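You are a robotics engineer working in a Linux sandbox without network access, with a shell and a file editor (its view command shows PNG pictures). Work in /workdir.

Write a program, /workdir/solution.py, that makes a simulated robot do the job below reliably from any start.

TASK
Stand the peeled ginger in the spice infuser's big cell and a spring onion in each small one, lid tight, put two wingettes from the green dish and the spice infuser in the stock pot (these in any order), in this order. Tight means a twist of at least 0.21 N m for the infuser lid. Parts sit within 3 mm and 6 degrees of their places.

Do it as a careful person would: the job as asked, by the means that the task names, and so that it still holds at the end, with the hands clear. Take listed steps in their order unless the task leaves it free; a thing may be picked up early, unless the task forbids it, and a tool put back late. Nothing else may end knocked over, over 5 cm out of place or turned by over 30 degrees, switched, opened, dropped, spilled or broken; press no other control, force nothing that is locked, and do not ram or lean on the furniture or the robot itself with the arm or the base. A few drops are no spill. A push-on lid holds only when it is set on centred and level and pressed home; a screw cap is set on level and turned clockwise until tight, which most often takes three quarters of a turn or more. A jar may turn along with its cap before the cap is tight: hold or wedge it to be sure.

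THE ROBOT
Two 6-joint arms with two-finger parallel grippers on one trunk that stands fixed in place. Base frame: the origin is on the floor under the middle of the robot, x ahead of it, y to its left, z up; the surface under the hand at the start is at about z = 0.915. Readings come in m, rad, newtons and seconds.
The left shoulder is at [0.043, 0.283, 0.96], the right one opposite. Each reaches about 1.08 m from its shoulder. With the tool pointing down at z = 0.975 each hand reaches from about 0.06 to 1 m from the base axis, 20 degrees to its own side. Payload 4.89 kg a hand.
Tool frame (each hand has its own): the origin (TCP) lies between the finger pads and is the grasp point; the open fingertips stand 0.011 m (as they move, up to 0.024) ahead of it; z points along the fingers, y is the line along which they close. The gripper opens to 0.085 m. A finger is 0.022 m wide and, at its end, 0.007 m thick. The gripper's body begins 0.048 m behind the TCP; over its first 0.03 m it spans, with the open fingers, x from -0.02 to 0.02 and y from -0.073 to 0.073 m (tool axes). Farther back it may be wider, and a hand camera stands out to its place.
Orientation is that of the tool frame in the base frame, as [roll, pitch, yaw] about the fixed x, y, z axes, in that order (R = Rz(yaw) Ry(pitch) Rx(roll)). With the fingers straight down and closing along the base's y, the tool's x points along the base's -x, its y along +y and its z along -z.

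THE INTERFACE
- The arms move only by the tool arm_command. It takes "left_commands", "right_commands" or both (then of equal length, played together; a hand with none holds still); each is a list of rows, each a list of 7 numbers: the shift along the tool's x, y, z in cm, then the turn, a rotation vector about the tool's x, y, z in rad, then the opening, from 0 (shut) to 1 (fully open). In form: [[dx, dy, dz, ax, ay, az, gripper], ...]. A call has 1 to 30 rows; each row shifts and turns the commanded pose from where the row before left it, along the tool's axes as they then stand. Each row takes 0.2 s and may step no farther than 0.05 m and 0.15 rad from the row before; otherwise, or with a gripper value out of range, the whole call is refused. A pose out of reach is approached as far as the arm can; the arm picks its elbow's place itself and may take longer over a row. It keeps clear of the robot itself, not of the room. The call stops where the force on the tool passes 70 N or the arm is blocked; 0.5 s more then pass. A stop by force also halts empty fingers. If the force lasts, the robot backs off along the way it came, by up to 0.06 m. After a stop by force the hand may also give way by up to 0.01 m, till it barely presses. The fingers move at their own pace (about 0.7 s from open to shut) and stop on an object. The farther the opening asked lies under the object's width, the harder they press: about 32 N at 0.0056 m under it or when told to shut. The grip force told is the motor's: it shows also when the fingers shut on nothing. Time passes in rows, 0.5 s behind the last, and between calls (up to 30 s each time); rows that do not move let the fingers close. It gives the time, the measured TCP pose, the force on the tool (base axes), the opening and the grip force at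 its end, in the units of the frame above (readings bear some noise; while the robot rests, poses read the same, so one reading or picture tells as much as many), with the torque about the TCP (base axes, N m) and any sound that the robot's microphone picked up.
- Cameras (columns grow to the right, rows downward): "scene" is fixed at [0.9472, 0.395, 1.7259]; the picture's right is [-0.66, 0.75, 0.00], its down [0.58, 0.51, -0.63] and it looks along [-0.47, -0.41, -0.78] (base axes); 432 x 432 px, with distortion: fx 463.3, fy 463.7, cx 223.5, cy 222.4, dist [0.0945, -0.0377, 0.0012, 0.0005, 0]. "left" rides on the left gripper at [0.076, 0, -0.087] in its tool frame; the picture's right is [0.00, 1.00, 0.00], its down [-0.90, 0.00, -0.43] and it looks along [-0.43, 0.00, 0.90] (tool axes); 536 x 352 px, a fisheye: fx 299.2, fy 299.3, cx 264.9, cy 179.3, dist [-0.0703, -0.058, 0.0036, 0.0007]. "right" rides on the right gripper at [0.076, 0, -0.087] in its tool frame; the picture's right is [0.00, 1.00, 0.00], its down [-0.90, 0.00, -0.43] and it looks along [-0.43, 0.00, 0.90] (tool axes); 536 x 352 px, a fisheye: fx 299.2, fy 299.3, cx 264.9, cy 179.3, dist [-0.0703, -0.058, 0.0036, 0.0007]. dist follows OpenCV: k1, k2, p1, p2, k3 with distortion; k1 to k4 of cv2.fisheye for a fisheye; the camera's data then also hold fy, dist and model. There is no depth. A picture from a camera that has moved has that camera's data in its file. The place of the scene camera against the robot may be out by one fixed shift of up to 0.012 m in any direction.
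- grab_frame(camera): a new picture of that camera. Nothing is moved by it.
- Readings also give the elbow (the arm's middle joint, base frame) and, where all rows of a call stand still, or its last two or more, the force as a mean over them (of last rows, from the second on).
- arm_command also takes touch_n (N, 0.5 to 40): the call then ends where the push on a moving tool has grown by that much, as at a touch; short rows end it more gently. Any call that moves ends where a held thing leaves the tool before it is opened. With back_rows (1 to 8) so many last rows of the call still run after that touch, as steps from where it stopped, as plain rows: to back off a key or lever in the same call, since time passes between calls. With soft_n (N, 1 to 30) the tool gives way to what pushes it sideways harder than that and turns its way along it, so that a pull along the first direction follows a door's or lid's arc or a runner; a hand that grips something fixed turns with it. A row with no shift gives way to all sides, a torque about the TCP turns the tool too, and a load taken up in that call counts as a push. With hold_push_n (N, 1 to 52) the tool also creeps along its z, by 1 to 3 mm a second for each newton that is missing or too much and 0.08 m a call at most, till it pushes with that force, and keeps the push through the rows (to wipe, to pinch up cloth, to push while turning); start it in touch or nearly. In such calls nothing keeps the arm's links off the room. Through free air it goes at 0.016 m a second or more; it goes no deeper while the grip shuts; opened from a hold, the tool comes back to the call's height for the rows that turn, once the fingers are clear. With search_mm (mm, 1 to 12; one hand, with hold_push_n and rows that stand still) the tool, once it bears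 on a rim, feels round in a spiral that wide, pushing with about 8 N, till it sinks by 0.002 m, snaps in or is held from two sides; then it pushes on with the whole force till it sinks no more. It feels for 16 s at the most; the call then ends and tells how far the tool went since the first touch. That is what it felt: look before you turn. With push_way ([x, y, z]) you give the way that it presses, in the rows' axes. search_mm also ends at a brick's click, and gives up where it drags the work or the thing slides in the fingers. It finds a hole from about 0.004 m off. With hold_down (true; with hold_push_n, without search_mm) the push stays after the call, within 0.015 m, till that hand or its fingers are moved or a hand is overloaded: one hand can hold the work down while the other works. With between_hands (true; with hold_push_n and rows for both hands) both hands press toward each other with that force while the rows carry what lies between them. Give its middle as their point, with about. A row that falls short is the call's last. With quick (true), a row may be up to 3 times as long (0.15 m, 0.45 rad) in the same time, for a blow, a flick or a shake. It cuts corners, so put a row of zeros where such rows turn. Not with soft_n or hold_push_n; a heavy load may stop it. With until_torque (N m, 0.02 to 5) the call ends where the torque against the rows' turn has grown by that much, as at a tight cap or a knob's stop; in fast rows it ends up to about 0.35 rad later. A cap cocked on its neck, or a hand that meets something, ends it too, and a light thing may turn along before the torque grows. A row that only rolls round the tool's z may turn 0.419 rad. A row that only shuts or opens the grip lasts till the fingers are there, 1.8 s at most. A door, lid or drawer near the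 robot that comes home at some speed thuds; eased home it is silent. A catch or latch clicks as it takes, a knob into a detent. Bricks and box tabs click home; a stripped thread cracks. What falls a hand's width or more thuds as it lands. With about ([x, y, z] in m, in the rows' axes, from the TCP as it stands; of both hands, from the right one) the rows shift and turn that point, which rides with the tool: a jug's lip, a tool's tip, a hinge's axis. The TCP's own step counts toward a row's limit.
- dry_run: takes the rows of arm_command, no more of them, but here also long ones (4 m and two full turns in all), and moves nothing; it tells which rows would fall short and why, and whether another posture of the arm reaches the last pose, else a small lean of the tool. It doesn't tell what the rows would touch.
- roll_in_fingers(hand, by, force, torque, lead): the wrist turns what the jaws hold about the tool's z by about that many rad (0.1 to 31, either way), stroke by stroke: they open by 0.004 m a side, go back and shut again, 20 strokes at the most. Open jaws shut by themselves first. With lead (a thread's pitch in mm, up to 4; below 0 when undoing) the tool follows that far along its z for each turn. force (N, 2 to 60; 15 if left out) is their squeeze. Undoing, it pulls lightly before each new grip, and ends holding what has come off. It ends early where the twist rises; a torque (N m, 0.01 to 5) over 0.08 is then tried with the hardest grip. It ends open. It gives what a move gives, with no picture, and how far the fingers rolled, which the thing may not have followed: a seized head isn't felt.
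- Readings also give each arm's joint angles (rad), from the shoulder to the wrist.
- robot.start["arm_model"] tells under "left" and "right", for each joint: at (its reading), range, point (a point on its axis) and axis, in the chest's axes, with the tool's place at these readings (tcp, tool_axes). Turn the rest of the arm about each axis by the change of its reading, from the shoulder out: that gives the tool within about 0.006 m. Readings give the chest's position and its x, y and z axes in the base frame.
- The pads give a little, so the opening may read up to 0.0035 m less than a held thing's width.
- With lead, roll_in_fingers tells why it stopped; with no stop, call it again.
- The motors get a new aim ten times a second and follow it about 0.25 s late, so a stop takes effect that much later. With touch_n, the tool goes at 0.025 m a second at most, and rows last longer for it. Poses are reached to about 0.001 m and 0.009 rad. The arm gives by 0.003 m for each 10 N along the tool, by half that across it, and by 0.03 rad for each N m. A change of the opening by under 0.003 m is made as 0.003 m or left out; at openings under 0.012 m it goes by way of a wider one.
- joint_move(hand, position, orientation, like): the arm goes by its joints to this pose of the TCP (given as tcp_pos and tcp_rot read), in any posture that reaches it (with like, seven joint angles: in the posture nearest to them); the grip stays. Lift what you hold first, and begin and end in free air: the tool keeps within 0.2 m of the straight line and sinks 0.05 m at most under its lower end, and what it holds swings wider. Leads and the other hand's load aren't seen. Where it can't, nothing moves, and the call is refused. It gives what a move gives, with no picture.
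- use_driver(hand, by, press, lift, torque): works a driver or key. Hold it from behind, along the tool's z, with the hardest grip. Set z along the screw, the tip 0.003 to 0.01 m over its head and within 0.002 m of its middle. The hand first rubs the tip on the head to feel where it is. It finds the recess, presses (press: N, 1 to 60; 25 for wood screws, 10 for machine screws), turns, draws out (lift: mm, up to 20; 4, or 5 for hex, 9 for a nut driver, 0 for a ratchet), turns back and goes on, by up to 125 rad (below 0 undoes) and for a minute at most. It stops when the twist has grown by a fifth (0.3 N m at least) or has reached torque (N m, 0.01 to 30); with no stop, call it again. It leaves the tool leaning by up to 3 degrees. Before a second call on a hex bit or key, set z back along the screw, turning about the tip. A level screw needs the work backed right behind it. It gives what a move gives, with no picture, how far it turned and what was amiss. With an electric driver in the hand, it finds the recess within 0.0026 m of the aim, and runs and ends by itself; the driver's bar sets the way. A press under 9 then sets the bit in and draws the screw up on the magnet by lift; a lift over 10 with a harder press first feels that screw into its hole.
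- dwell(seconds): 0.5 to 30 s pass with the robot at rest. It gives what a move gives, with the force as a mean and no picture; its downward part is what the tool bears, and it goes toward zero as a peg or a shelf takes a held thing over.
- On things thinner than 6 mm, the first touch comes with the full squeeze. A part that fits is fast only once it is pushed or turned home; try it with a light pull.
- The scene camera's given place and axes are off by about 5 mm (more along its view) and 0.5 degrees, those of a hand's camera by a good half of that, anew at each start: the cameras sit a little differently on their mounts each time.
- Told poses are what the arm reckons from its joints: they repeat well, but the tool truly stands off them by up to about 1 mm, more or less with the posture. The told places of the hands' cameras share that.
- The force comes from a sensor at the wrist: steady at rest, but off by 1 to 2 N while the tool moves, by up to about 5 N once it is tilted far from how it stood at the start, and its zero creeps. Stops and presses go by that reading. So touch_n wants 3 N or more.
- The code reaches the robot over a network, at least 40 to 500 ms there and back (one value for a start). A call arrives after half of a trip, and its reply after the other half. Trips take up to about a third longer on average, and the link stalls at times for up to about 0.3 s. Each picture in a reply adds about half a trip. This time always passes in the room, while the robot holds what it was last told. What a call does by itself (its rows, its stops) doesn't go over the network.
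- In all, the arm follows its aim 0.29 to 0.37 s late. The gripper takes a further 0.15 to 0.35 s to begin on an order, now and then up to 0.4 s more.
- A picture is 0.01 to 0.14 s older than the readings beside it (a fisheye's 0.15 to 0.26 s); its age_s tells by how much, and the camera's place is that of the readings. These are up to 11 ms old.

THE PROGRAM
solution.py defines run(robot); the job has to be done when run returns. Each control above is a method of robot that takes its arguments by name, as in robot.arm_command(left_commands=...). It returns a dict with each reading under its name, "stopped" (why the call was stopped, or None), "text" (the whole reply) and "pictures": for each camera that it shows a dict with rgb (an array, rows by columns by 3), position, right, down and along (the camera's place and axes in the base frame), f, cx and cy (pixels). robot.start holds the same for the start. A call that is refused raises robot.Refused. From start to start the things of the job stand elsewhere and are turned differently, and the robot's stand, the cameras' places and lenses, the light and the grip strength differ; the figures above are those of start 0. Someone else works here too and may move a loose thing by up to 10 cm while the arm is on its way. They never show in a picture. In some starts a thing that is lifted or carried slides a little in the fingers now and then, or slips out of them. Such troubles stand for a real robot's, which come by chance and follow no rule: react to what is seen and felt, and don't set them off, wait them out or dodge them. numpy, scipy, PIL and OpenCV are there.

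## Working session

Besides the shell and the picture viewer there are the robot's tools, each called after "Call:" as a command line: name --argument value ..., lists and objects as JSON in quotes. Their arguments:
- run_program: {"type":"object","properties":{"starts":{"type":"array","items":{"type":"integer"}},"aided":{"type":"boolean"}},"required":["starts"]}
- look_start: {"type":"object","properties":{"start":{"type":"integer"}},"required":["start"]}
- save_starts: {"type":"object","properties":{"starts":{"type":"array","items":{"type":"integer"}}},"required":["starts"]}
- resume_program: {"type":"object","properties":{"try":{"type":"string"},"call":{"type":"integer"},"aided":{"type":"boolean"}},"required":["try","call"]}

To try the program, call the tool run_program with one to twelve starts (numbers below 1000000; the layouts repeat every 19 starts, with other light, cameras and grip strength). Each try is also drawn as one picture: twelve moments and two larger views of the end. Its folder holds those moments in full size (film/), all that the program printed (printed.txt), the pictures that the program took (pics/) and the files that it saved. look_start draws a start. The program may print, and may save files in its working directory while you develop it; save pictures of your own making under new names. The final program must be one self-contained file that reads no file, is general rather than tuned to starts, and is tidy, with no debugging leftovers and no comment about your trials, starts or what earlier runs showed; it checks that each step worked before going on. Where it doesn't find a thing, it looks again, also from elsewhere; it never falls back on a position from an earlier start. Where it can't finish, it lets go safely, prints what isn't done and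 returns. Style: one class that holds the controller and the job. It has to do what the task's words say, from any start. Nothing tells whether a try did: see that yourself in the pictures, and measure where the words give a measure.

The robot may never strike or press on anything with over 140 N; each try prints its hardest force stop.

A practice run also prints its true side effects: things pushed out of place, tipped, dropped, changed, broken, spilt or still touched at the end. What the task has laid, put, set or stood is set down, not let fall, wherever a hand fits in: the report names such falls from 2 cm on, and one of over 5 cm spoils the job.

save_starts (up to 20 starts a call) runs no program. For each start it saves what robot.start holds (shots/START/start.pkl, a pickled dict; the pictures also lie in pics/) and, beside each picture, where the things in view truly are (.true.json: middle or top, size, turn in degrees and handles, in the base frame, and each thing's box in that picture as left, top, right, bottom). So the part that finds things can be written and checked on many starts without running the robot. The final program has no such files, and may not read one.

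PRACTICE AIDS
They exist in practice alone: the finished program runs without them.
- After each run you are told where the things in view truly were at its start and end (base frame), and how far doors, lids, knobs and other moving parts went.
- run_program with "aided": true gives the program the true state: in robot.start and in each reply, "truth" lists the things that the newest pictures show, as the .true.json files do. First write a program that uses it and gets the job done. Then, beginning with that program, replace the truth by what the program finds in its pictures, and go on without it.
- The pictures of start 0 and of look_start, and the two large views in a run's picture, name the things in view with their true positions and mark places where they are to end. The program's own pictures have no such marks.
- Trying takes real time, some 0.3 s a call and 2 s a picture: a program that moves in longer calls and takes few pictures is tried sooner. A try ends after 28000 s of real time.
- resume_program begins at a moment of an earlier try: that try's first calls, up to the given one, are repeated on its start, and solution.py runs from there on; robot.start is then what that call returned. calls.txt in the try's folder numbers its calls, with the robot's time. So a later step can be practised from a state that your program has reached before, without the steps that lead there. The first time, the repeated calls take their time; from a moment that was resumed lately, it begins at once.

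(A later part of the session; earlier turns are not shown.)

```bash
cd /workdir && ls -la . dev runs && cat dev/p1_head.py
```

```text
.:
total 40
drwxr-xr-x  7 agent agent 4096 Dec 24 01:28 .
drwxr-xr-x 22 root  root  4096 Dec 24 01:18 ..
drwxr-xr-x  2 agent agent 4096 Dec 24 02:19 dev
drwxr-xr-x  2 agent agent 4096 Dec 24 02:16 pics
drwxr-xr-x 12 agent agent 4096 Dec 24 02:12 runs
drwxr-xr-x 41 agent agent 4096 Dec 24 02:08 shots
-rw-r--r--  1 agent agent 5262 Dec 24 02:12 solution.py
drwxr-xr-x  3 agent agent 4096 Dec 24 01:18 start0
-rw-r--r--  1 agent agent  961 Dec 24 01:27 summ.py

dev:
total 84
drwxr-xr-x 2 agent agent  4096 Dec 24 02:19 .
drwxr-xr-x 7 agent agent  4096 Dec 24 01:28 ..
-rw-r--r-- 1 agent agent  3868 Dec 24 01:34 base.py
-rw-r--r-- 1 agent agent  3007 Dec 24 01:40 cal.py
-rw-r--r-- 1 agent agent  1721 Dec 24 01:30 cam.py
-rw-r--r-- 1 agent agent  1330 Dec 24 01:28 e1.py
-rw-r--r-- 1 agent agent   994 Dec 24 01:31 e2.py
-rw-r--r-- 1 agent agent  1784 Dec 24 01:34 e3.py
-rw-r--r-- 1 agent agent  1753 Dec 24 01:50 e4.py
-rw-r--r-- 1 agent agent  1742 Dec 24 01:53 e5.py
-rw-r--r-- 1 agent agent  1394 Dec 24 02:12 e6.py
-rw-r--r-- 1 agent agent   588 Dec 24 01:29 mont.py
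-rw-r--r-- 1 agent agent  5007 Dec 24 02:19 p1_head.py
-rw-r--r-- 1 agent agent 20606 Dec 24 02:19 p2_vision.py
-rw-r--r-- 1 agent agent  1068 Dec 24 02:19 vt.py

runs:
total 48
drwxr-xr-x 12 agent agent 4096 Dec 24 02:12 .
drwxr-xr-x  7 agent agent 4096 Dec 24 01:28 ..
drwxr-xr-x  3 agent agent 4096 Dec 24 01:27 002_start2
drwxr-xr-x  4 agent agent 4096 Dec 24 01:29 003_start0
drwxr-xr-x  4 agent agent 4096 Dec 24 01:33 004_start1
drwxr-xr-x  4 agent agent 4096 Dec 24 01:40 005_start0
drwxr-xr-x  4 agent agent 4096 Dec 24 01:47 006_start0
drwxr-xr-x  4 agent agent 4096 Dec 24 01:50 007_start0
drwxr-xr-x  4 agent agent 4096 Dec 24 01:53 008_start0
drwxr-xr-x  4 agent agent 4096 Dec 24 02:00 009_start0
drwxr-xr-x  4 agent agent 4096 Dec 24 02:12 011_start0
drwxr-xr-x  4 agent agent 4096 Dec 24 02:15 012_start0
"""Fill the spice infuser, screw its lid tight, and put it and two wingettes in the stock pot.

The left hand works at the board and the dish. The right hand holds the infuser
against the final twist and serves the pot. Lengths are in m, angles in rad.
"""
from itertools import combinations, product
from types import SimpleNamespace as Record

import cv2
import numpy as np
from scipy import ndimage
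from scipy.optimize import least_squares, minimize
from scipy.spatial.transform import Rotation

# Heights in the base frame.
COUNTER = 0.915
BOARD = COUNTER + 0.008
DISH_FLOOR = COUNTER + 0.005
DIVIDERS = COUNTER + 0.052
RIM = COUNTER + 0.060
LID_LOOSE = COUNTER + 0.054
LID_TIGHT = COUNTER + 0.051
POT_FLOOR = COUNTER + 0.005
POT_RIM = COUNTER + 0.175
CANISTER_TOP = COUNTER + 0.151
HOVER = COUNTER + 0.118

# Sizes of the things.
INFUSER_RADIUS = 0.027
LID_RADIUS, SKIRT_HEIGHT = 0.030, 0.0115
KNOB_RADIUS, LID_HEIGHT = 0.011, 0.028
POT_RADIUS = 0.119
PIECE_LENGTH = 0.049
PIECE_RADII = {'ginger': (0.008, 0.015), 'onion': (0.0065, 0.0065)}
WINGETTE_RADII = (0.038, 0.017, 0.011)

# Each cell: what goes in, its bearing from the middle small cell, its distance from the axis.
CELLS = [('ginger', np.pi, 0.0118), ('onion', -np.pi / 3, 0.0166),
         ('onion', 0.0, 0.0166), ('onion', np.pi / 3, 0.0166)]

UP = np.array([0.0, 0.0, 1.0])


# ---------------------------------------------------------------- geometry

def at(xy, z):
    return np.array([xy[0], xy[1], z], float)


def heading(angle):
    return np.stack([np.cos(angle), np.sin(angle)], -1)


def bearing(vector):
    return np.arctan2(vector[1], vector[0])


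def gap(a, b):
    return float(np.hypot(a[0] - b[0], a[1] - b[1]))


def wrap(angle, period=2 * np.pi):
    return (angle + period / 2) % period - period / 2


def turned(vector):
    return Rotation.from_rotvec(vector).as_matrix()


def turn_between(first, second):
    return Rotation.from_matrix(first.T @ second).as_rotvec()


def circle(radius, z=0.0, count=48):
    ring = heading(np.arange(count) * 2 * np.pi / count) * radius
    return np.c_[ring, np.full(count, z)]


def grid(centre, z, half, step):
    """Points of a level square; rows run along x and columns along y."""
    ticks = np.arange(-round(half / step), round(half / step) + 1) * step
    x, y = np.meshgrid(centre[0] + ticks, centre[1] + ticks, indexing='ij')
    return np.stack([x, y, np.full_like(x, z)], -1)


def tool_axes(yaw, lean=(0.0, 0.0)):
    """Fingers down, the camera looking toward yaw, the fingertips swung toward lean."""
    return turned([lean[1], -lean[0], 0]) @ turned(UP * yaw) @ np.diag([-1.0, 1.0, -1.0])


def yaw_and_lean(axes):
    z = axes[:, 2]
    lean = heading(bearing(z)) * np.arctan2(np.hypot(z[0], z[1]), -z[2])
    return bearing(-turned([-lean[1], lean[0], 0]) @ axes[:, 0]), lean


def fingertip(opening):
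    """How far the fingertips stand ahead of the TCP."""
    return np.sqrt(0.0572 ** 2 - (opening / 2 - 0.0062) ** 2) - 0.0332


def arm_base(hand):
    return np.array([0.06, 0.42 if hand == 'left' else -0.42, 0.96])


def posture(hand, position, axes):
    """The arm's azimuth, its stretch from shoulder to wrist, and its last joint's roll."""
    wrist = position - 0.242 * axes[:, 2] - arm_base(hand)
    aside = 0.134 if hand == 'left' else -0.134
    azimuth = bearing(wrist) + np.arcsin(aside / max(np.hypot(*wrist[:2]), 0.14))
    across = at(heading(azimuth + np.pi / 2), 0)
    link = np.cross(axes[:, 2], across)
    link /= np.linalg.norm(link)
    stretch = np.linalg.norm(wrist - 0.1 * link + aside * across)
    return azimuth, stretch, np.arctan2(-link @ axes[:, 1], -link @ axes[:, 0])


def reaches(hand, position, axes):
    _, stretch, roll = posture(hand, position, axes)
    return 0.22 < stretch < 0.805 and abs(roll) < 2.95


def hand_balls(opening):
    """The hand as balls (x, y, z, radius) in the tool frame."""
    tip = fingertip(opening)
    balls = [(0, 0, z, 0.046) for z in (-0.11, -0.15, -0.19, -0.24)]
    balls += [(0, 0, -0.07, 0.025), (0.083, 0, -0.1, 0.028), (0.055, 0, -0.12, 0.02)]
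    for side in (-1, 1):
        balls += [(x, side * (opening / 2 + 0.004), tip - back, 0.005)
                  for x in (-0.007, 0.007) for back in (0.004, 0.018, 0.032)]
        balls += [(0, side * (opening / 2 + 0.01), tip - 0.052, 0.017),
                  (0, side * (0.033 + 0.27 * opening), -0.042, 0.019),
                  (0, side * 0.052, -0.066, 0.022), (0, side * 0.026, -0.07, 0.025)]
    return np.array(balls)


def clearance(balls, position, axes, things):
    """The least gap between the balls and things, each taken as an upright cylinder."""
    points = position + balls[:, :3] @ axes.T
    least = 1.0
    for thing in things:
        out = np.hypot(*(points[:, :2] - thing.xy).T) - thing.radius
        over = points[:, 2] - thing.top
        apart = np.where((out > 0) & (over > 0), np.hypot(out, over), np.maximum(out, over))
        least = min(least, (apart - balls[:, 3]).min())
    return least
```

```bash
cd /workdir && cat dev/p2_vision.py
```

```text
# ---------------------------------------------------------------- cameras

def mounted(view, mount):
    """The view with its camera shifted and turned by mount, in the camera's own axes."""
    return Record(**{**vars(view), 'origin': view.origin + view.axes @ mount[:3],
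                     'axes': view.axes @ turned(mount[3:])})


def make_view(picture, mount=None, tool=None):
    """A picture with its camera, its colour measures and the pixels that no finger hides."""
    axes = np.array([picture[name] for name in ('right', 'down', 'along')]).T
    colour = cv2.GaussianBlur(np.asarray(picture['rgb'], np.float32), (0, 0), 0.7)
    red, green, blue = np.log(colour + 4).transpose(2, 0, 1)
    view = Record(origin=np.array(picture['position'], float),
                  axes=Rotation.from_matrix(axes).as_matrix(),
                  matrix=np.array([[picture['f'], 0, picture['cx']],
                                   [0, picture['fy'], picture['cy']], [0, 0, 1]], float),
                  dist=np.array(picture['dist'], float), fisheye=picture['model'] == 'fisheye',
                  light=np.log(colour.mean(2) + 8), warm=red - green,
                  tint=2 * green - red - blue, tool=tool)
    if mount is not None:
        view = mounted(view, mount)
    rows, columns = np.indices(red.shape)
    view.clear = np.float32(np.hypot(columns - picture['cx'], rows - picture['cy'])
                            < 0.85 * picture['f'])
    if tool is not None:
        tip, half = fingertip(tool.opening), tool.opening / 2
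        boxes = [((-0.013, 0.013), (half - 0.001, half + 0.01), (tip + 0.001, tip - 0.05)),
                 ((-0.02, 0.02), (half - 0.004, half + 0.04), (tip - 0.036, -0.05)),
                 ((-0.02, 0.02), (0, 0.078), (-0.04, -0.075))]
        for box, side in product(boxes, (-1, 1)):
            corners = np.array(list(product(*box))) * [1, side, 1]
            outline = project(view, tool.position + corners @ tool.axes.T)
            cv2.fillConvexPoly(view.clear, cv2.convexHull(np.int32(outline.round())), 0)
    return view


def project(view, points):
    x, y, z = np.moveaxis((points - view.origin) @ view.axes, -1, 0)
    k = view.dist
    if view.fisheye:
        radius = np.hypot(x, y) + 1e-12
        angle = np.minimum(np.arctan2(radius, z), 1.2)
        scale = angle * np.polyval([*k[::-1], 1], angle ** 2) / radius
        u, v = x * scale, y * scale
    else:
        x, y = x / z, y / z
        square = np.minimum(x * x + y * y, 1.0)
        scale = np.polyval([k[4], k[1], k[0], 1], square)
        u = x * scale + 2 * k[2] * x * y + k[3] * (square + 2 * x * x)
        v = y * scale + 2 * k[3] * x * y + k[2] * (square + 2 * y * y)
    return np.stack([u, v], -1) * np.diag(view.matrix)[:2] + view.matrix[:2, 2]


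def on_plane(view, pixels, z):
    undistort = cv2.fisheye.undistortPoints if view.fisheye else cv2.undistortPoints
    flat = undistort(np.array(pixels, float).reshape(-1, 1, 2), view.matrix, view.dist)[:, 0]
    rays = np.c_[flat, np.ones(len(flat))] @ view.axes.T
    return view.origin + rays * (z - view.origin[2]) / np.minimum(rays[:, 2:], -0.05)


def sample(image, pixels):
    flat = pixels.reshape(-1, 2)
    values = ndimage.map_coordinates(np.asarray(image, np.float32), flat.T[::-1], order=1)
    return values.reshape(pixels.shape[:-1])


def grain_matches(views, centre, reach):
    """Pixel pairs at which two views show the same patch of the counter's grain."""
    step, half = 0.0008, 16
    points = grid(centre, COUNTER, 0.14, step)
    grains, usable, matches = [], [], []
    for view in views:
        pixels = project(view, points)
        light = sample(view.light, pixels)
        grain = cv2.GaussianBlur(light, (0, 0), 0.8) - cv2.GaussianBlur(light, (0, 0), 5)
        grains.append(np.clip(grain, -0.15, 0.15))
        usable.append(ndimage.minimum_filter(sample(view.clear, pixels), 2 * half + 9) > 0.9)
    wide = half + reach
    spots = range(wide, len(points) - wide, 20)
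    for i, j in combinations(range(len(views)), 2):
        first, second = [], []
        for r, c in product(spots, spots):
            if not (usable[i][r, c] and usable[j][r, c]):
                continue
            fit = cv2.matchTemplate(grains[j][r - wide:r + wide + 1, c - wide:c + wide + 1],
                                    grains[i][r - half:r + half + 1, c - half:c + half + 1],
                                    cv2.TM_CCOEFF_NORMED)
            u, v = np.unravel_index(fit.argmax(), fit.shape)
            if fit[u, v] > 0.55 and 0 < min(u, v) and max(u, v) < 2 * reach:
                fine = [(a - b) / (2 * (a + b - 2 * m) - 1e-9)
                        for a, m, b in (fit[u - 1:u + 2, v], fit[u, v - 1:v + 2])]
                first.append(points[r, c])
                second.append(points[r, c] + at(np.add([u, v], fine) - reach, 0) * step)
        if first:
            matches.append((i, project(views[i], np.array(first)),
                            j, project(views[j], np.array(second))))
    return matches


def find_mount(views, centre):
    """How a hand camera truly sits: the correction that makes its views of the counter agree."""
    def misfit(mount):
        moved = [mounted(view, mount) for view in views]
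        apart = [on_plane(moved[i], a, COUNTER) - on_plane(moved[j], b, COUNTER)
                 for i, a, j, b in matches]
        return np.r_[np.concatenate(apart)[:, :2].ravel(), np.repeat(mount, 20) * 0.02]

    mount = np.zeros(6)
    for reach, scale in ((22, 0.0015), (4, 0.0003)):
        matches = grain_matches([mounted(view, mount) for view in views], centre, reach)
        if sum(len(match[1]) for match in matches) < 60:
            return None
        fit = least_squares(misfit, mount, loss='cauchy', f_scale=scale, x_scale=0.003, gtol=None)
        mount = fit.x
    return mount if np.median(np.abs(fit.fun)) < 0.0006 else None


# ---------------------------------------------------------------- finding things by colour

def colour_of(view, kind):
    """A picture that is positive where the view has the colour of that kind of thing."""
    warm, tint = view.warm, view.tint
    bright = view.light - np.percentile(view.light[view.clear > 0], 30)
    tests = {'onion': (tint - 0.4, 0.22 - warm, tint + 2 * warm - 0.25),
             'ginger': (tint - 0.32, warm - 0.2),
             'dish': (tint - 0.3, 0.1 - warm, 0.7 - tint - 2 * warm),
             'board': (bright - 0.75, 0.3 - tint, 0.38 - warm),
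             'canister': (warm - 0.75, -0.3 - tint),
             'wingette': (bright - 0.45, warm - 0.8 * tint - 0.27, 0.75 - warm)}
    return np.min(tests[kind], 0)


def colour_share(views, kind, points):
    """For each point, the share of the views that show it and have that colour there."""
    seen, hits = 0.0, 0.0
    for view in views:
        pixels = project(view, points)
        seen = seen + sample(view.clear, pixels)
        hits = hits + sample(view.clear * (colour_of(view, kind) > 0), pixels)
    return hits / np.maximum(seen, 1)


def find_slab(views, kind, z, sides):
    """The flat rectangular thing of that colour and size: its middle and its corners."""
    points = grid((0.7, 0.1), z, 0.45, 0.002)
    mask = np.uint8(colour_share(views, kind, points) > 0.45)
    mask = cv2.morphologyEx(mask, cv2.MORPH_OPEN, np.ones((3, 3)))
    found = []
    for outline in cv2.findContours(mask, cv2.RETR_EXTERNAL, cv2.CHAIN_APPROX_SIMPLE)[0]:
        box = cv2.minAreaRect(np.float32(points[outline[:, 0, 1], outline[:, 0, 0], :2]))
        misfit = np.abs(np.sort(box[1]) - np.sort(sides)).max()
        if misfit < 0.03:
            found.append(Record(xy=np.array(box[0]), corners=cv2.boxPoints(box), misfit=misfit))
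    return min(found, key=lambda slab: slab.misfit, default=None)


def inset(slab, xy):
    """How far the point lies inside the slab's edge."""
    return cv2.pointPolygonTest(slab.corners, (float(xy[0]), float(xy[1])), True)


def find_canister(views, near):
    """The tall red salt canister, which the hands have to keep clear of."""
    layers = np.array([grid(near, z, 0.3, 0.004) for z in np.linspace(BOARD, CANISTER_TOP, 8)])
    share = ndimage.gaussian_filter(colour_share(views, 'canister', layers).mean(0), 5)
    best = np.unravel_index(share.argmax(), share.shape)
    if share[best] < 0.3:
        return None
    return Record(kind='canister', xy=layers[0][best][:2], radius=0.048, top=CANISTER_TOP)


def blobs(view, kind):
    """Patches of that colour, each with its middle and its extent in 32 directions."""
    score = cv2.resize(np.minimum(colour_of(view, kind), view.clear - 0.1), None, fx=2, fy=2)
    mask = cv2.morphologyEx(np.uint8(score > 0), cv2.MORPH_OPEN,
                            cv2.getStructuringElement(cv2.MORPH_ELLIPSE, (7, 7)))
    ways = circle(1, count=32)[:, :2]
    for outline in cv2.findContours(mask, cv2.RETR_EXTERNAL, cv2.CHAIN_APPROX_NONE)[0]:
        if cv2.contourArea(outline) > 120:
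            pixels = outline[:, 0] / 2 - 0.25
            yield Record(middle=pixels.mean(0), ways=ways, extent=(pixels @ ways.T).max(0))


def outline_misfit(view, blob, kind, centre, axes):
    """By how many pixels a piece in that pose stands out over the blob, in each direction."""
    ends = [circle(np.array(PIECE_RADII[kind]), z * PIECE_LENGTH / 2, 32) for z in (-1, 1)]
    pixels = project(view, centre + np.concatenate(ends) @ axes.T)
    return (pixels @ blob.ways.T).max(0) - blob.extent


def find_pieces(view, kind, ground):
    """Pieces of ginger or onion, standing or lying; ground(xy) is the height under them."""
    thin = PIECE_RADII[kind][0]
    pieces = []
    for blob in blobs(view, kind):
        fits = []
        for standing, yaw in product((True, False), (0.0, 1.0, 2.0)):
            rise = PIECE_LENGTH / 2 if standing else thin
            tipped = np.eye(3) if standing else turned([0, np.pi / 2, 0])
            floor = ground(on_plane(view, blob.middle, BOARD + rise)[0])

            def misfit(x):
                apart = outline_misfit(view, blob, kind, at(x, floor + rise),
                                       turned(UP * x[2]) @ tipped)
                return np.r_[apart + x[3], 2 * x[3]]

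            guess = [*on_plane(view, blob.middle, floor + rise)[0, :2], yaw, 0]
            fit = least_squares(misfit, guess, loss='soft_l1', x_scale=[1e-3, 1e-3, 0.1, 1],
                                max_nfev=25)
            pixel = np.linalg.norm(at(fit.x, floor) - view.origin) / view.matrix[0, 0]
            fits.append(Record(kind=kind, xy=fit.x[:2], yaw=wrap(fit.x[2], np.pi), floor=floor,
                               standing=standing, top=floor + 2 * rise,
                               radius=PIECE_RADII[kind][1] if standing else PIECE_LENGTH / 2,
                               misfit=pixel * np.sqrt(np.mean(fit.fun ** 2))))
        best = min(fits, key=lambda piece: piece.misfit * (1 if piece.standing else 1.5))
        if best.misfit < 0.0016:
            pieces.append(best)
    return pieces


def find_held_piece(view, kind, centre, axes):
    """Where a piece sits in the fingers, given where it should: both in the tool frame."""
    tool = view.tool
    pinch = UP * (fingertip(tool.opening) - 0.004)

    def slid(x):
        swing = turned([x[4], x[3], 0])
        return pinch + swing @ (centre - pinch) + x[:3], swing @ axes

    def misfit(x, blob, weights, spread):
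        middle, turn = slid(x)
        apart = outline_misfit(view, blob, kind, tool.position + tool.axes @ middle,
                               tool.axes @ turn)
        return np.r_[(apart + x[5]) * weights, x / spread]

    fits = []
    expected = project(view, tool.position + tool.axes @ centre)
    spread = np.array([0.003, 0.001, 0.002, 0.08, 0.01, 0.7])
    for blob in blobs(view, kind):
        if np.linalg.norm(blob.middle - expected) < 50:
            weights = np.where(blob.ways[:, 1] > 0.1, 0.5, 1.0)
            fits.append(least_squares(misfit, np.zeros(6), args=(blob, weights, spread),
                                      loss='soft_l1', x_scale=spread))
    best = min(fits, key=lambda fit: fit.cost, default=None)
    return slid(best.x) if best is not None and best.cost < 25 else None


def find_wingettes(view, near, half):
    """Wingettes round a place, the most wingette-like first."""
    step, (long, wide, _) = 0.001, WINGETTE_RADII
    points = grid(near, COUNTER + 0.018, half + 0.05, step)
    flesh = np.float32(colour_share([view], 'wingette', points))
    offsets = grid((0, 0), 0, 0.052, step)[..., :2]
    yaws = np.radians(np.arange(-90, 90, 4))
    scores = []
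    for yaw in yaws:
        along, across = offsets @ heading(yaw), offsets @ heading(yaw + np.pi / 2)
        body = np.abs(along / long) ** 2.4 + np.abs(across / wide) ** 2.4 < 1
        halo = (np.hypot(along / (long + 0.012), across / (wide + 0.012)) < 1) & ~body
        scores.append(cv2.filter2D(flesh, -1, np.float32(body / body.sum() - halo / halo.sum())))
    return [Record(kind='wingette', xy=points[spot][:2], score=score,
                   yaw=yaws[np.argmax([layer[spot] for layer in scores])])
            for spot, score in peaks(np.max(scores, 0), 25, 0.5)]


# ---------------------------------------------------------------- finding things by their edges

def peaks(score, apart, least):
    """Local maxima over least with their scores, the highest first."""
    spots = np.argwhere((score == ndimage.maximum_filter(score, 2 * apart + 1)) & (score > least))
    return sorted(((tuple(spot), score[tuple(spot)]) for spot in spots), key=lambda p: -p[1])


def ring_places(views, near, half, z, inner, outer, step):
    """Middles of level rings whose edges lie between two radii, the clearest first."""
    points = grid(near, z, half + outer, step)
    offsets = grid((0, 0), 0, outer + step, step)
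    radius = np.hypot(offsets[..., 0], offsets[..., 1])
    twice = 2 * np.arctan2(offsets[..., 1], offsets[..., 0])
    band = (radius >= inner) & (radius <= outer)
    total = 0.0
    for view in views:
        pixels = project(view, points)
        dx, dy = np.gradient(cv2.GaussianBlur(sample(view.light, pixels), (0, 0), 0.7))
        weight = ndimage.minimum_filter(sample(view.clear, pixels), 5) / (dx ** 2 + dy ** 2 + 0.002)
        score = sum(cv2.filter2D(part * weight, -1, np.float32(wave * band / band.sum()),
                                 borderType=cv2.BORDER_CONSTANT)
                    for part, wave in ((dx ** 2 - dy ** 2, np.cos(twice)),
                                       (2 * dx * dy, np.sin(twice))))
        slack = 2 * round((0.003 if view.fisheye else 0.015) / step) + 1
        total = total + 0.8 * ndimage.maximum_filter(score, slack) + 0.2 * score
    return [points[spot][:2] for spot, _ in peaks(total, round(0.015 / step), 0.1)]


def contrast(view, points, others):
    """How much lighter points are than others, between -1 and 1, and 0 where hidden."""
    first, second = project(view, points), project(view, others)
    shown = sample(view.clear, first) * sample(view.clear, second) > 0.99
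    return np.tanh((sample(view.light, first) - sample(view.light, second)) / 0.3) * shown


def climb(score, guess, steps):
    """The nearby maximum of score and its value."""
    simplex = np.vstack([guess, guess + np.diag(steps)])
    fit = minimize(lambda x: -score(x), guess, method='Nelder-Mead',
                   options={'initial_simplex': simplex, 'xatol': 1e-4, 'fatol': 1e-4})
    return fit.x, -fit.fun


def fit_infuser(view, guess):
    """The open infuser by its rim and dividers; yaw points to the middle small cell."""
    def rim_score(x):
        crest = at(x, RIM) + circle(0.0255, count=72)
        return np.mean([contrast(view, crest, at(x, RIM) + circle(radius, count=72))
                        for radius in (0.0231, 0.0279)])

    starts = grid(guess, 0, 0.003, 0.0015).reshape(-1, 3)[:, :2]
    xy, rim = climb(rim_score, max(starts, key=rim_score), [0.001, 0.001])
    ways = circle(1, count=720)[:, None]
    spokes = at(xy, DIVIDERS) + ways * np.linspace(0.005, 0.021, 17)[:, None]
    aside = np.cross(UP, ways) * 0.0016
    left, right = contrast(view, spokes, spokes + aside), contrast(view, spokes, spokes - aside)
    ridge = (np.minimum(left, right) + (left + right) / 2).mean(1) / 2
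    pattern = np.mean([np.roll(ridge, 2 * degrees) for degrees in (-90, -30, 30, 90)], 0)
    pattern = ndimage.gaussian_filter1d(pattern, 3, mode='wrap')
    return Record(kind='infuser', xy=xy, yaw=wrap(np.radians(pattern.argmax() / 2)), top=RIM,
                  radius=INFUSER_RADIUS, rim=rim, dividers=pattern.max())


def find_infuser(view, near, half):
    places = ring_places([view], near, half, RIM, 0.023, 0.028, 0.0008)[:3]
    fits = [fit_infuser(view, xy) for xy in places]
    fits = [fit for fit in fits if fit.rim > 0.3 and fit.dividers > 0.1]
    return max(fits, key=lambda fit: fit.rim + fit.dividers, default=None)


def cell_place(infuser, cell):
    return infuser.xy + heading(infuser.yaw + cell[1]) * cell[2]


def cell_content(view, infuser, cell):
    """How far the top of the piece in that cell is off its place, and how far turned; or None."""
    kind, step = cell[0], 0.0003
    points = grid(infuser.xy, DIVIDERS + 0.0005, 0.024, step).reshape(-1, 3)
    offsets = points[:, :2] - infuser.xy
    spread = np.pi / 2 if kind == 'ginger' else np.pi / 6
    inside = np.abs(wrap(bearing(offsets.T) - infuser.yaw - cell[1])) < spread
    inside &= np.hypot(*offsets.T) < 0.024
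    top = points[inside & (colour_share([view], kind, points) > 0.5), :2]
    if len(top) * step ** 2 < 0.55 * np.pi * np.prod(PIECE_RADII[kind]):
        return None
    thin_way = bearing(np.linalg.eigh(np.cov(top.T))[1][:, 0])
    return Record(off=gap(top.mean(0), cell_place(infuser, cell)),
                  turn=wrap(thin_way - infuser.yaw, np.pi) if kind == 'ginger' else 0.0)


def lid_score(view, foot, axes):
    """How well the edges of the skirt and the knob show for a lid in that pose."""
    total = 0.0
    for radius, height, weight in ((LID_RADIUS, SKIRT_HEIGHT, 0.65),
                                   (KNOB_RADIUS, LID_HEIGHT - 0.001, 0.35)):
        inner, outer = (foot + circle(radius + d, height, 72) @ axes.T for d in (-0.0008, 0.0008))
        total += weight * np.mean(np.abs(contrast(view, inner, outer)) ** 0.7)
    return total


def find_lid(views, near, half, floor):
    """The lid, knob up, at about that height. With two views, also its height and tilt."""
    def score(x):
        axes = turned([x[3], x[4], 0])
        foot = x[:3] - axes[:, 2] * SKIRT_HEIGHT
        return np.mean([lid_score(view, foot, axes) for view in views])

    z = floor + SKIRT_HEIGHT
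    fits = []
    for xy in ring_places(views[-1:], near, half, z, 0.028, 0.032, 0.0008)[:2]:
        sight = (at(xy, z) - views[-1].origin) / (z - views[-1].origin[2])
        if len(views) == 1:
            starts = grid(xy, z, 0.003, 0.001).reshape(-1, 3)[:, :2]
            start = max(starts, key=lambda x: score(np.r_[x, z, 0, 0]))
            x, value = climb(lambda x: score(np.r_[x, z, 0, 0]), start, [0.001] * 2)
            fits.append((np.r_[x, z, 0, 0], value))
            continue
        tilts = np.vstack([[0, 0], circle(0.23, count=8)[:, :2]])
        starts = [max((np.r_[spot + sight * rise, tilt] for rise in (-0.008, -0.003, 0.0)
                       for spot in grid(xy, z, 0.0015, 0.0015).reshape(-1, 3)), key=score)
                  for tilt in tilts]
        for start in [starts[0]] + sorted(starts[1:], key=score)[-2:]:
            fits.append(climb(score, start, [0.001, 0.001, 0.002, 0.05, 0.05]))
    x, value = max(fits, key=lambda fit: fit[1], default=(None, 0))
    if value < 0.4:
        return None
    axes = turned([x[3], x[4], 0])
    foot = x[:3] - axes[:, 2] * SKIRT_HEIGHT
    return Record(kind='lid', xy=foot[:2], foot=foot, axes=axes, tilt=np.hypot(*x[3:]),
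                  radius=LID_RADIUS + 0.001, top=foot[2] + LID_HEIGHT, score=value)


def find_pot(views, near, half):
    """The stock pot by its rim, as the last view shows it."""
    def rim_score(x):
        rings = [at(x, POT_RIM) + circle(radius, count=180)
                 for radius in np.arange(0.118, 0.131, 0.002)]
        return np.abs(contrast(views[-1], np.array(rings[:-1]), np.array(rings[1:]))).mean()

    places = ring_places(views, near, half, POT_RIM, 0.119, 0.129, 0.002)
    if not places:
        return None
    xy, score = climb(rim_score, places[0], [0.002, 0.002])
    if score < 0.12:
        return None
    return Record(kind='pot', xy=xy, radius=0.13, top=POT_RIM, score=score)
```

```bash
cd /workdir && cat dev/vt.py && echo ------- && cat /tmp/a.py && echo ------ && cat dev/base.py && echo ------ && cat dev/mont.py
```

```text
import pickle,sys,json,time,glob
exec(open('/workdir/dev/p1_head.py').read()+open('/workdir/dev/p2_vision.py').read())
np.set_printoptions(precision=4,suppress=True,linewidth=200)
def mv(p,mount=None):
    return make_view(p,mount,Record(position=p['tcp'],axes=p['R'],opening=p['w']) if 'tcp' in p else None)
def tr(p,name): return [t for t in p['truth'] if t['name']==name and 'centre' in t]
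def save(fn,im): cv2.imwrite(fn,np.ascontiguousarray(im[...,::-1]) if im.ndim==3 else im)
def mont(ims,c):
    ims=ims+[ims[0]*0]*(-len(ims)%c); return np.vstack([np.hstack(ims[i:i+c]) for i in range(0,len(ims),c)])
def start_views(i):
    st=pickle.load(open(f'/workdir/shots/{i}/start.pkl','rb')); V={}
    for c in ['scene','left','right']:
        V[c]=make_view(st['pictures'][c],None,None if c=='scene' else Record(position=np.array(st[c+'_tcp_pos']),axes=Rotation.from_euler('xyz',st[c+'_tcp_rot']).as_matrix(),opening=0.085))
    T=[t for j in (i%19,i%19+19) for c in V for t in json.load(open(f'/workdir/shots/{j}/pics/000_{c}.true.json'))['things']]
    return V,T
-------
exec(open('/workdir/dev/vt.py').read())
for run,c in (('004_start1',(0.423,0)),('005_start0',(0.4,0))):
    S=pickle.load(open(f'runs/{run}/shots.pkl','rb'))
    t=time.time(); M=find_mount([mv(p) for p in S if p['tag']=='cal'],c); print(M*1000,time.time()-t)
    for p in S:
        v=mv(p,M); t=time.time()
        if p['tag'] in('inf','inf pre','over','after') and not(run<'005' and p['tag']=='after'):
            T=tr(p,'spice infuser')[0]; f=find_infuser(v,T['centre'],0.1)
            print(p['tag'],f and ((f.xy-T['centre'][:2])*1000,round(np.degrees(f.yaw)-T['yaw'],1),round(f.rim,2),round(float(f.dividers),2),[(lambda r: r and (round(r.off*1000,1),round(np.degrees(r.turn))))(cell_content(v,f,c)) for c in CELLS]),round(time.time()-t,1))
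        if p['tag'] in('pre','lid'):
            for k,n in (('ginger','peeled ginger piece'),('onion','spring onion piece')):
                for f in find_pieces(v,k,lambda xy:BOARD):
                    T=min(tr(p,n),key=lambda t:gap(t['centre'],f.xy)); print('  ',k,f.standing,np.round((f.xy-T['centre'][:2])*1000,1),round(np.degrees(f.yaw)-T['yaw']) if k=='ginger' else '',round(f.misfit*1000,2),round(gap(f.xy,p['tcp']),2),end=';')
            print(round(time.time()-t,1))
        if p['tag']=='over':
            k='ginger' if p['w']>0.014 else 'onion'
            f=find_held_piece(v,k,UP*(0.024-0.008+0.0245),turned(UP*np.pi/2))
            T=max(tr(p,'peeled ginger piece')+tr(p,'spring onion piece'),key=lambda t:t['centre'][2])
            print('  held',f and (f[0]*1000,f[1][:,2]),p['R'].T@(T['centre']-p['tcp'])*1000)
    L=[p for p in S if p['tag']=='lid']
    for a in ([0],[1],[2],[0,1],[1,2]) if L else []:
        t=time.time(); f=find_lid([mv(L[i],M) for i in a],(0.55,0.15),0.1,BOARD); print(f.foot,f.tilt,f.score,time.time()-t)
------
import numpy as np, cv2, pickle, time
from scipy.spatial.transform import Rotation as Rot

def down(yaw=0.0, lean=0.0):
    """fingers down, closing along base y at yaw 0; lean about the tool's y"""
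    return Rot.from_euler('z', yaw).as_matrix() @ np.diag([-1., 1., -1.]) @ Rot.from_euler('y', lean).as_matrix()

class Base:
    def __init__(s, robot):
        s.robot = robot; s.last = robot.start; s.grip = {h: min(1, robot.start[h+'_grip_width']/0.085) for h in ('left','right')}
        s.shots = []; s.cmd = {h: s.pose(h) for h in ('left','right')}
        s.truth = robot.start.get('truth')
    def pose(s, h):
        return np.array(s.last[h+'_tcp_pos']), Rot.from_euler('xyz', s.last[h+'_tcp_rot']).as_matrix()
    def call(s, name, **kw):
        r = getattr(s.robot, name)(**kw)
        if 'left_tcp_pos' in r: s.last = r
        if r.get('truth'): s.truth = r['truth']
        return r
    def rows(s, h, p, R, step=0.04, turn=0.13):
        p0, R0 = s.cmd[h]
        p = p0 if p is None else np.array(p, float); R = R0 if R is None else R
        rv = Rot.from_matrix(R0.T @ R).as_rotvec()
        n = int(max(1, np.ceil(np.linalg.norm(p-p0)/step), np.ceil(np.linalg.norm(rv)/turn)))
        out = []
        for i in range(n):
            Ri = R0 @ Rot.from_rotvec(rv*i/n).as_matrix()
            out.append([*map(float, Ri.T @ (p-p0)/n*100), *map(float, rv/n), float(s.grip[h])])
        s.cmd[h] = (p, R)
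        return out
    def move(s, h, p=None, R=None, grip=None, step=0.04, turn=0.13, **kw):
        if grip is not None: s.grip[h] = min(1, max(0, grip/0.085))
        rows = s.rows(h, p, R, step, turn)
        for i in range(0, len(rows), 30):
            r = s.call('arm_command', **{h+'_commands': rows[i:i+30]}, **kw)
            if r['stopped']: print('STOP', r['stopped'][:70]); s.cmd[h] = s.pose(h); break
        return r
    def fingers(s, h, w):
        s.grip[h] = min(1, max(0, w/0.085))
        return s.call('arm_command', **{h+'_commands': [[0,0,0,0,0,0,float(s.grip[h])]]})
    def show(s, h, tag=''):
        r = s.last
        print(tag, 't', r['time'], r[h+'_tcp_pos'], r[h+'_tcp_rot'], 'F', r[h+'_force'], 'M', r[h+'_moment'], 'w', r[h+'_grip_width'], r[h+'_grasp_force'], r.get('sound',''), [l for l in r['text'].split('\n') if not l.startswith(('left','right','chest','time','stopped in'))])
    def snap(s, cam, tag=''):
        r = s.call('grab_frame', camera=cam)
        pic = dict(r['pictures'][cam]); pic['tag'] = tag; pic['cam'] = cam; pic['truth'] = r.get('truth')
        if cam != 'scene': pic['tcp'], pic['R'] = s.pose(cam); pic['cmd'] = s.cmd[cam]; pic['w'] = s.last[cam+'_grip_width']
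        s.shots.append(pic)
        return r
    def save(s):
        pickle.dump(s.shots, open('shots.pkl', 'wb'))
    def find(s, name, truth=None):
        t = truth or s.robot.start['truth']
        if isinstance(t, dict): t = t['things']
        return [x for x in t if x['name'] == name and 'centre' in x]
    def view(s, h, target, dist, yaw=0.0, lean=0.0):
        R = down(yaw, lean)
        along = R @ np.array([-0.43, 0, 0.903]); cam = np.array(target) - dist*along
        return s.move(h, cam - R @ np.array([0.076, 0, -0.087]), R)
    def exact(s, h, p, R, **kw):
        p = np.array(p, float); s.move(h, p, R, **kw)
        for _ in range(2):
            q, Q = s.pose(h); e = (p + R[:,2]*0.05) - (q + Q[:,2]*0.05)
            if np.linalg.norm(e) < 0.0003: break
            s.move(h, s.cmd[h][0] + e)
        q, Q = s.pose(h); print('  err', np.round(((p + R[:,2]*0.05) - (q + Q[:,2]*0.05))*1000,1), _)
    def now(s, name): return s.find(name, s.truth)
    def tell(s, *names):
        print('   ', [(t['name'][:8], t['centre'], t.get('yaw'), t.get('tilt')) for n in names for t in s.now(n)])
def tip(w): return 0.024 - 0.0572*(1-np.sqrt(1-((w/2-0.0062)/0.0572)**2))
def V(*a): return np.array(a, float)
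------
import sys,glob,cv2,numpy as np
out=sys.argv[1]; cols=int(sys.argv[2]); sc=float(sys.argv[3]); fs=sys.argv[4:]
ims=[cv2.imread(f) for f in fs]
ims=[cv2.resize(i,None,fx=sc,fy=sc,interpolation=cv2.INTER_CUBIC if sc>1 else cv2.INTER_AREA) for i in ims]
H=max(i.shape[0] for i in ims);W=max(i.shape[1] for i in ims)
rows=(len(ims)+cols-1)//cols
M=np.zeros((H*rows,W*cols,3),np.uint8)
for k,i in enumerate(ims):
    cv2.putText(i,'/'.join(fs[k].split('/')[1::2])[:-4],(3,12),0,0.4,(0,255,255),1)
    M[H*(k//cols):H*(k//cols)+i.shape[0],W*(k%cols):W*(k%cols)+i.shape[1]]=i
cv2.imwrite(out,M)
```

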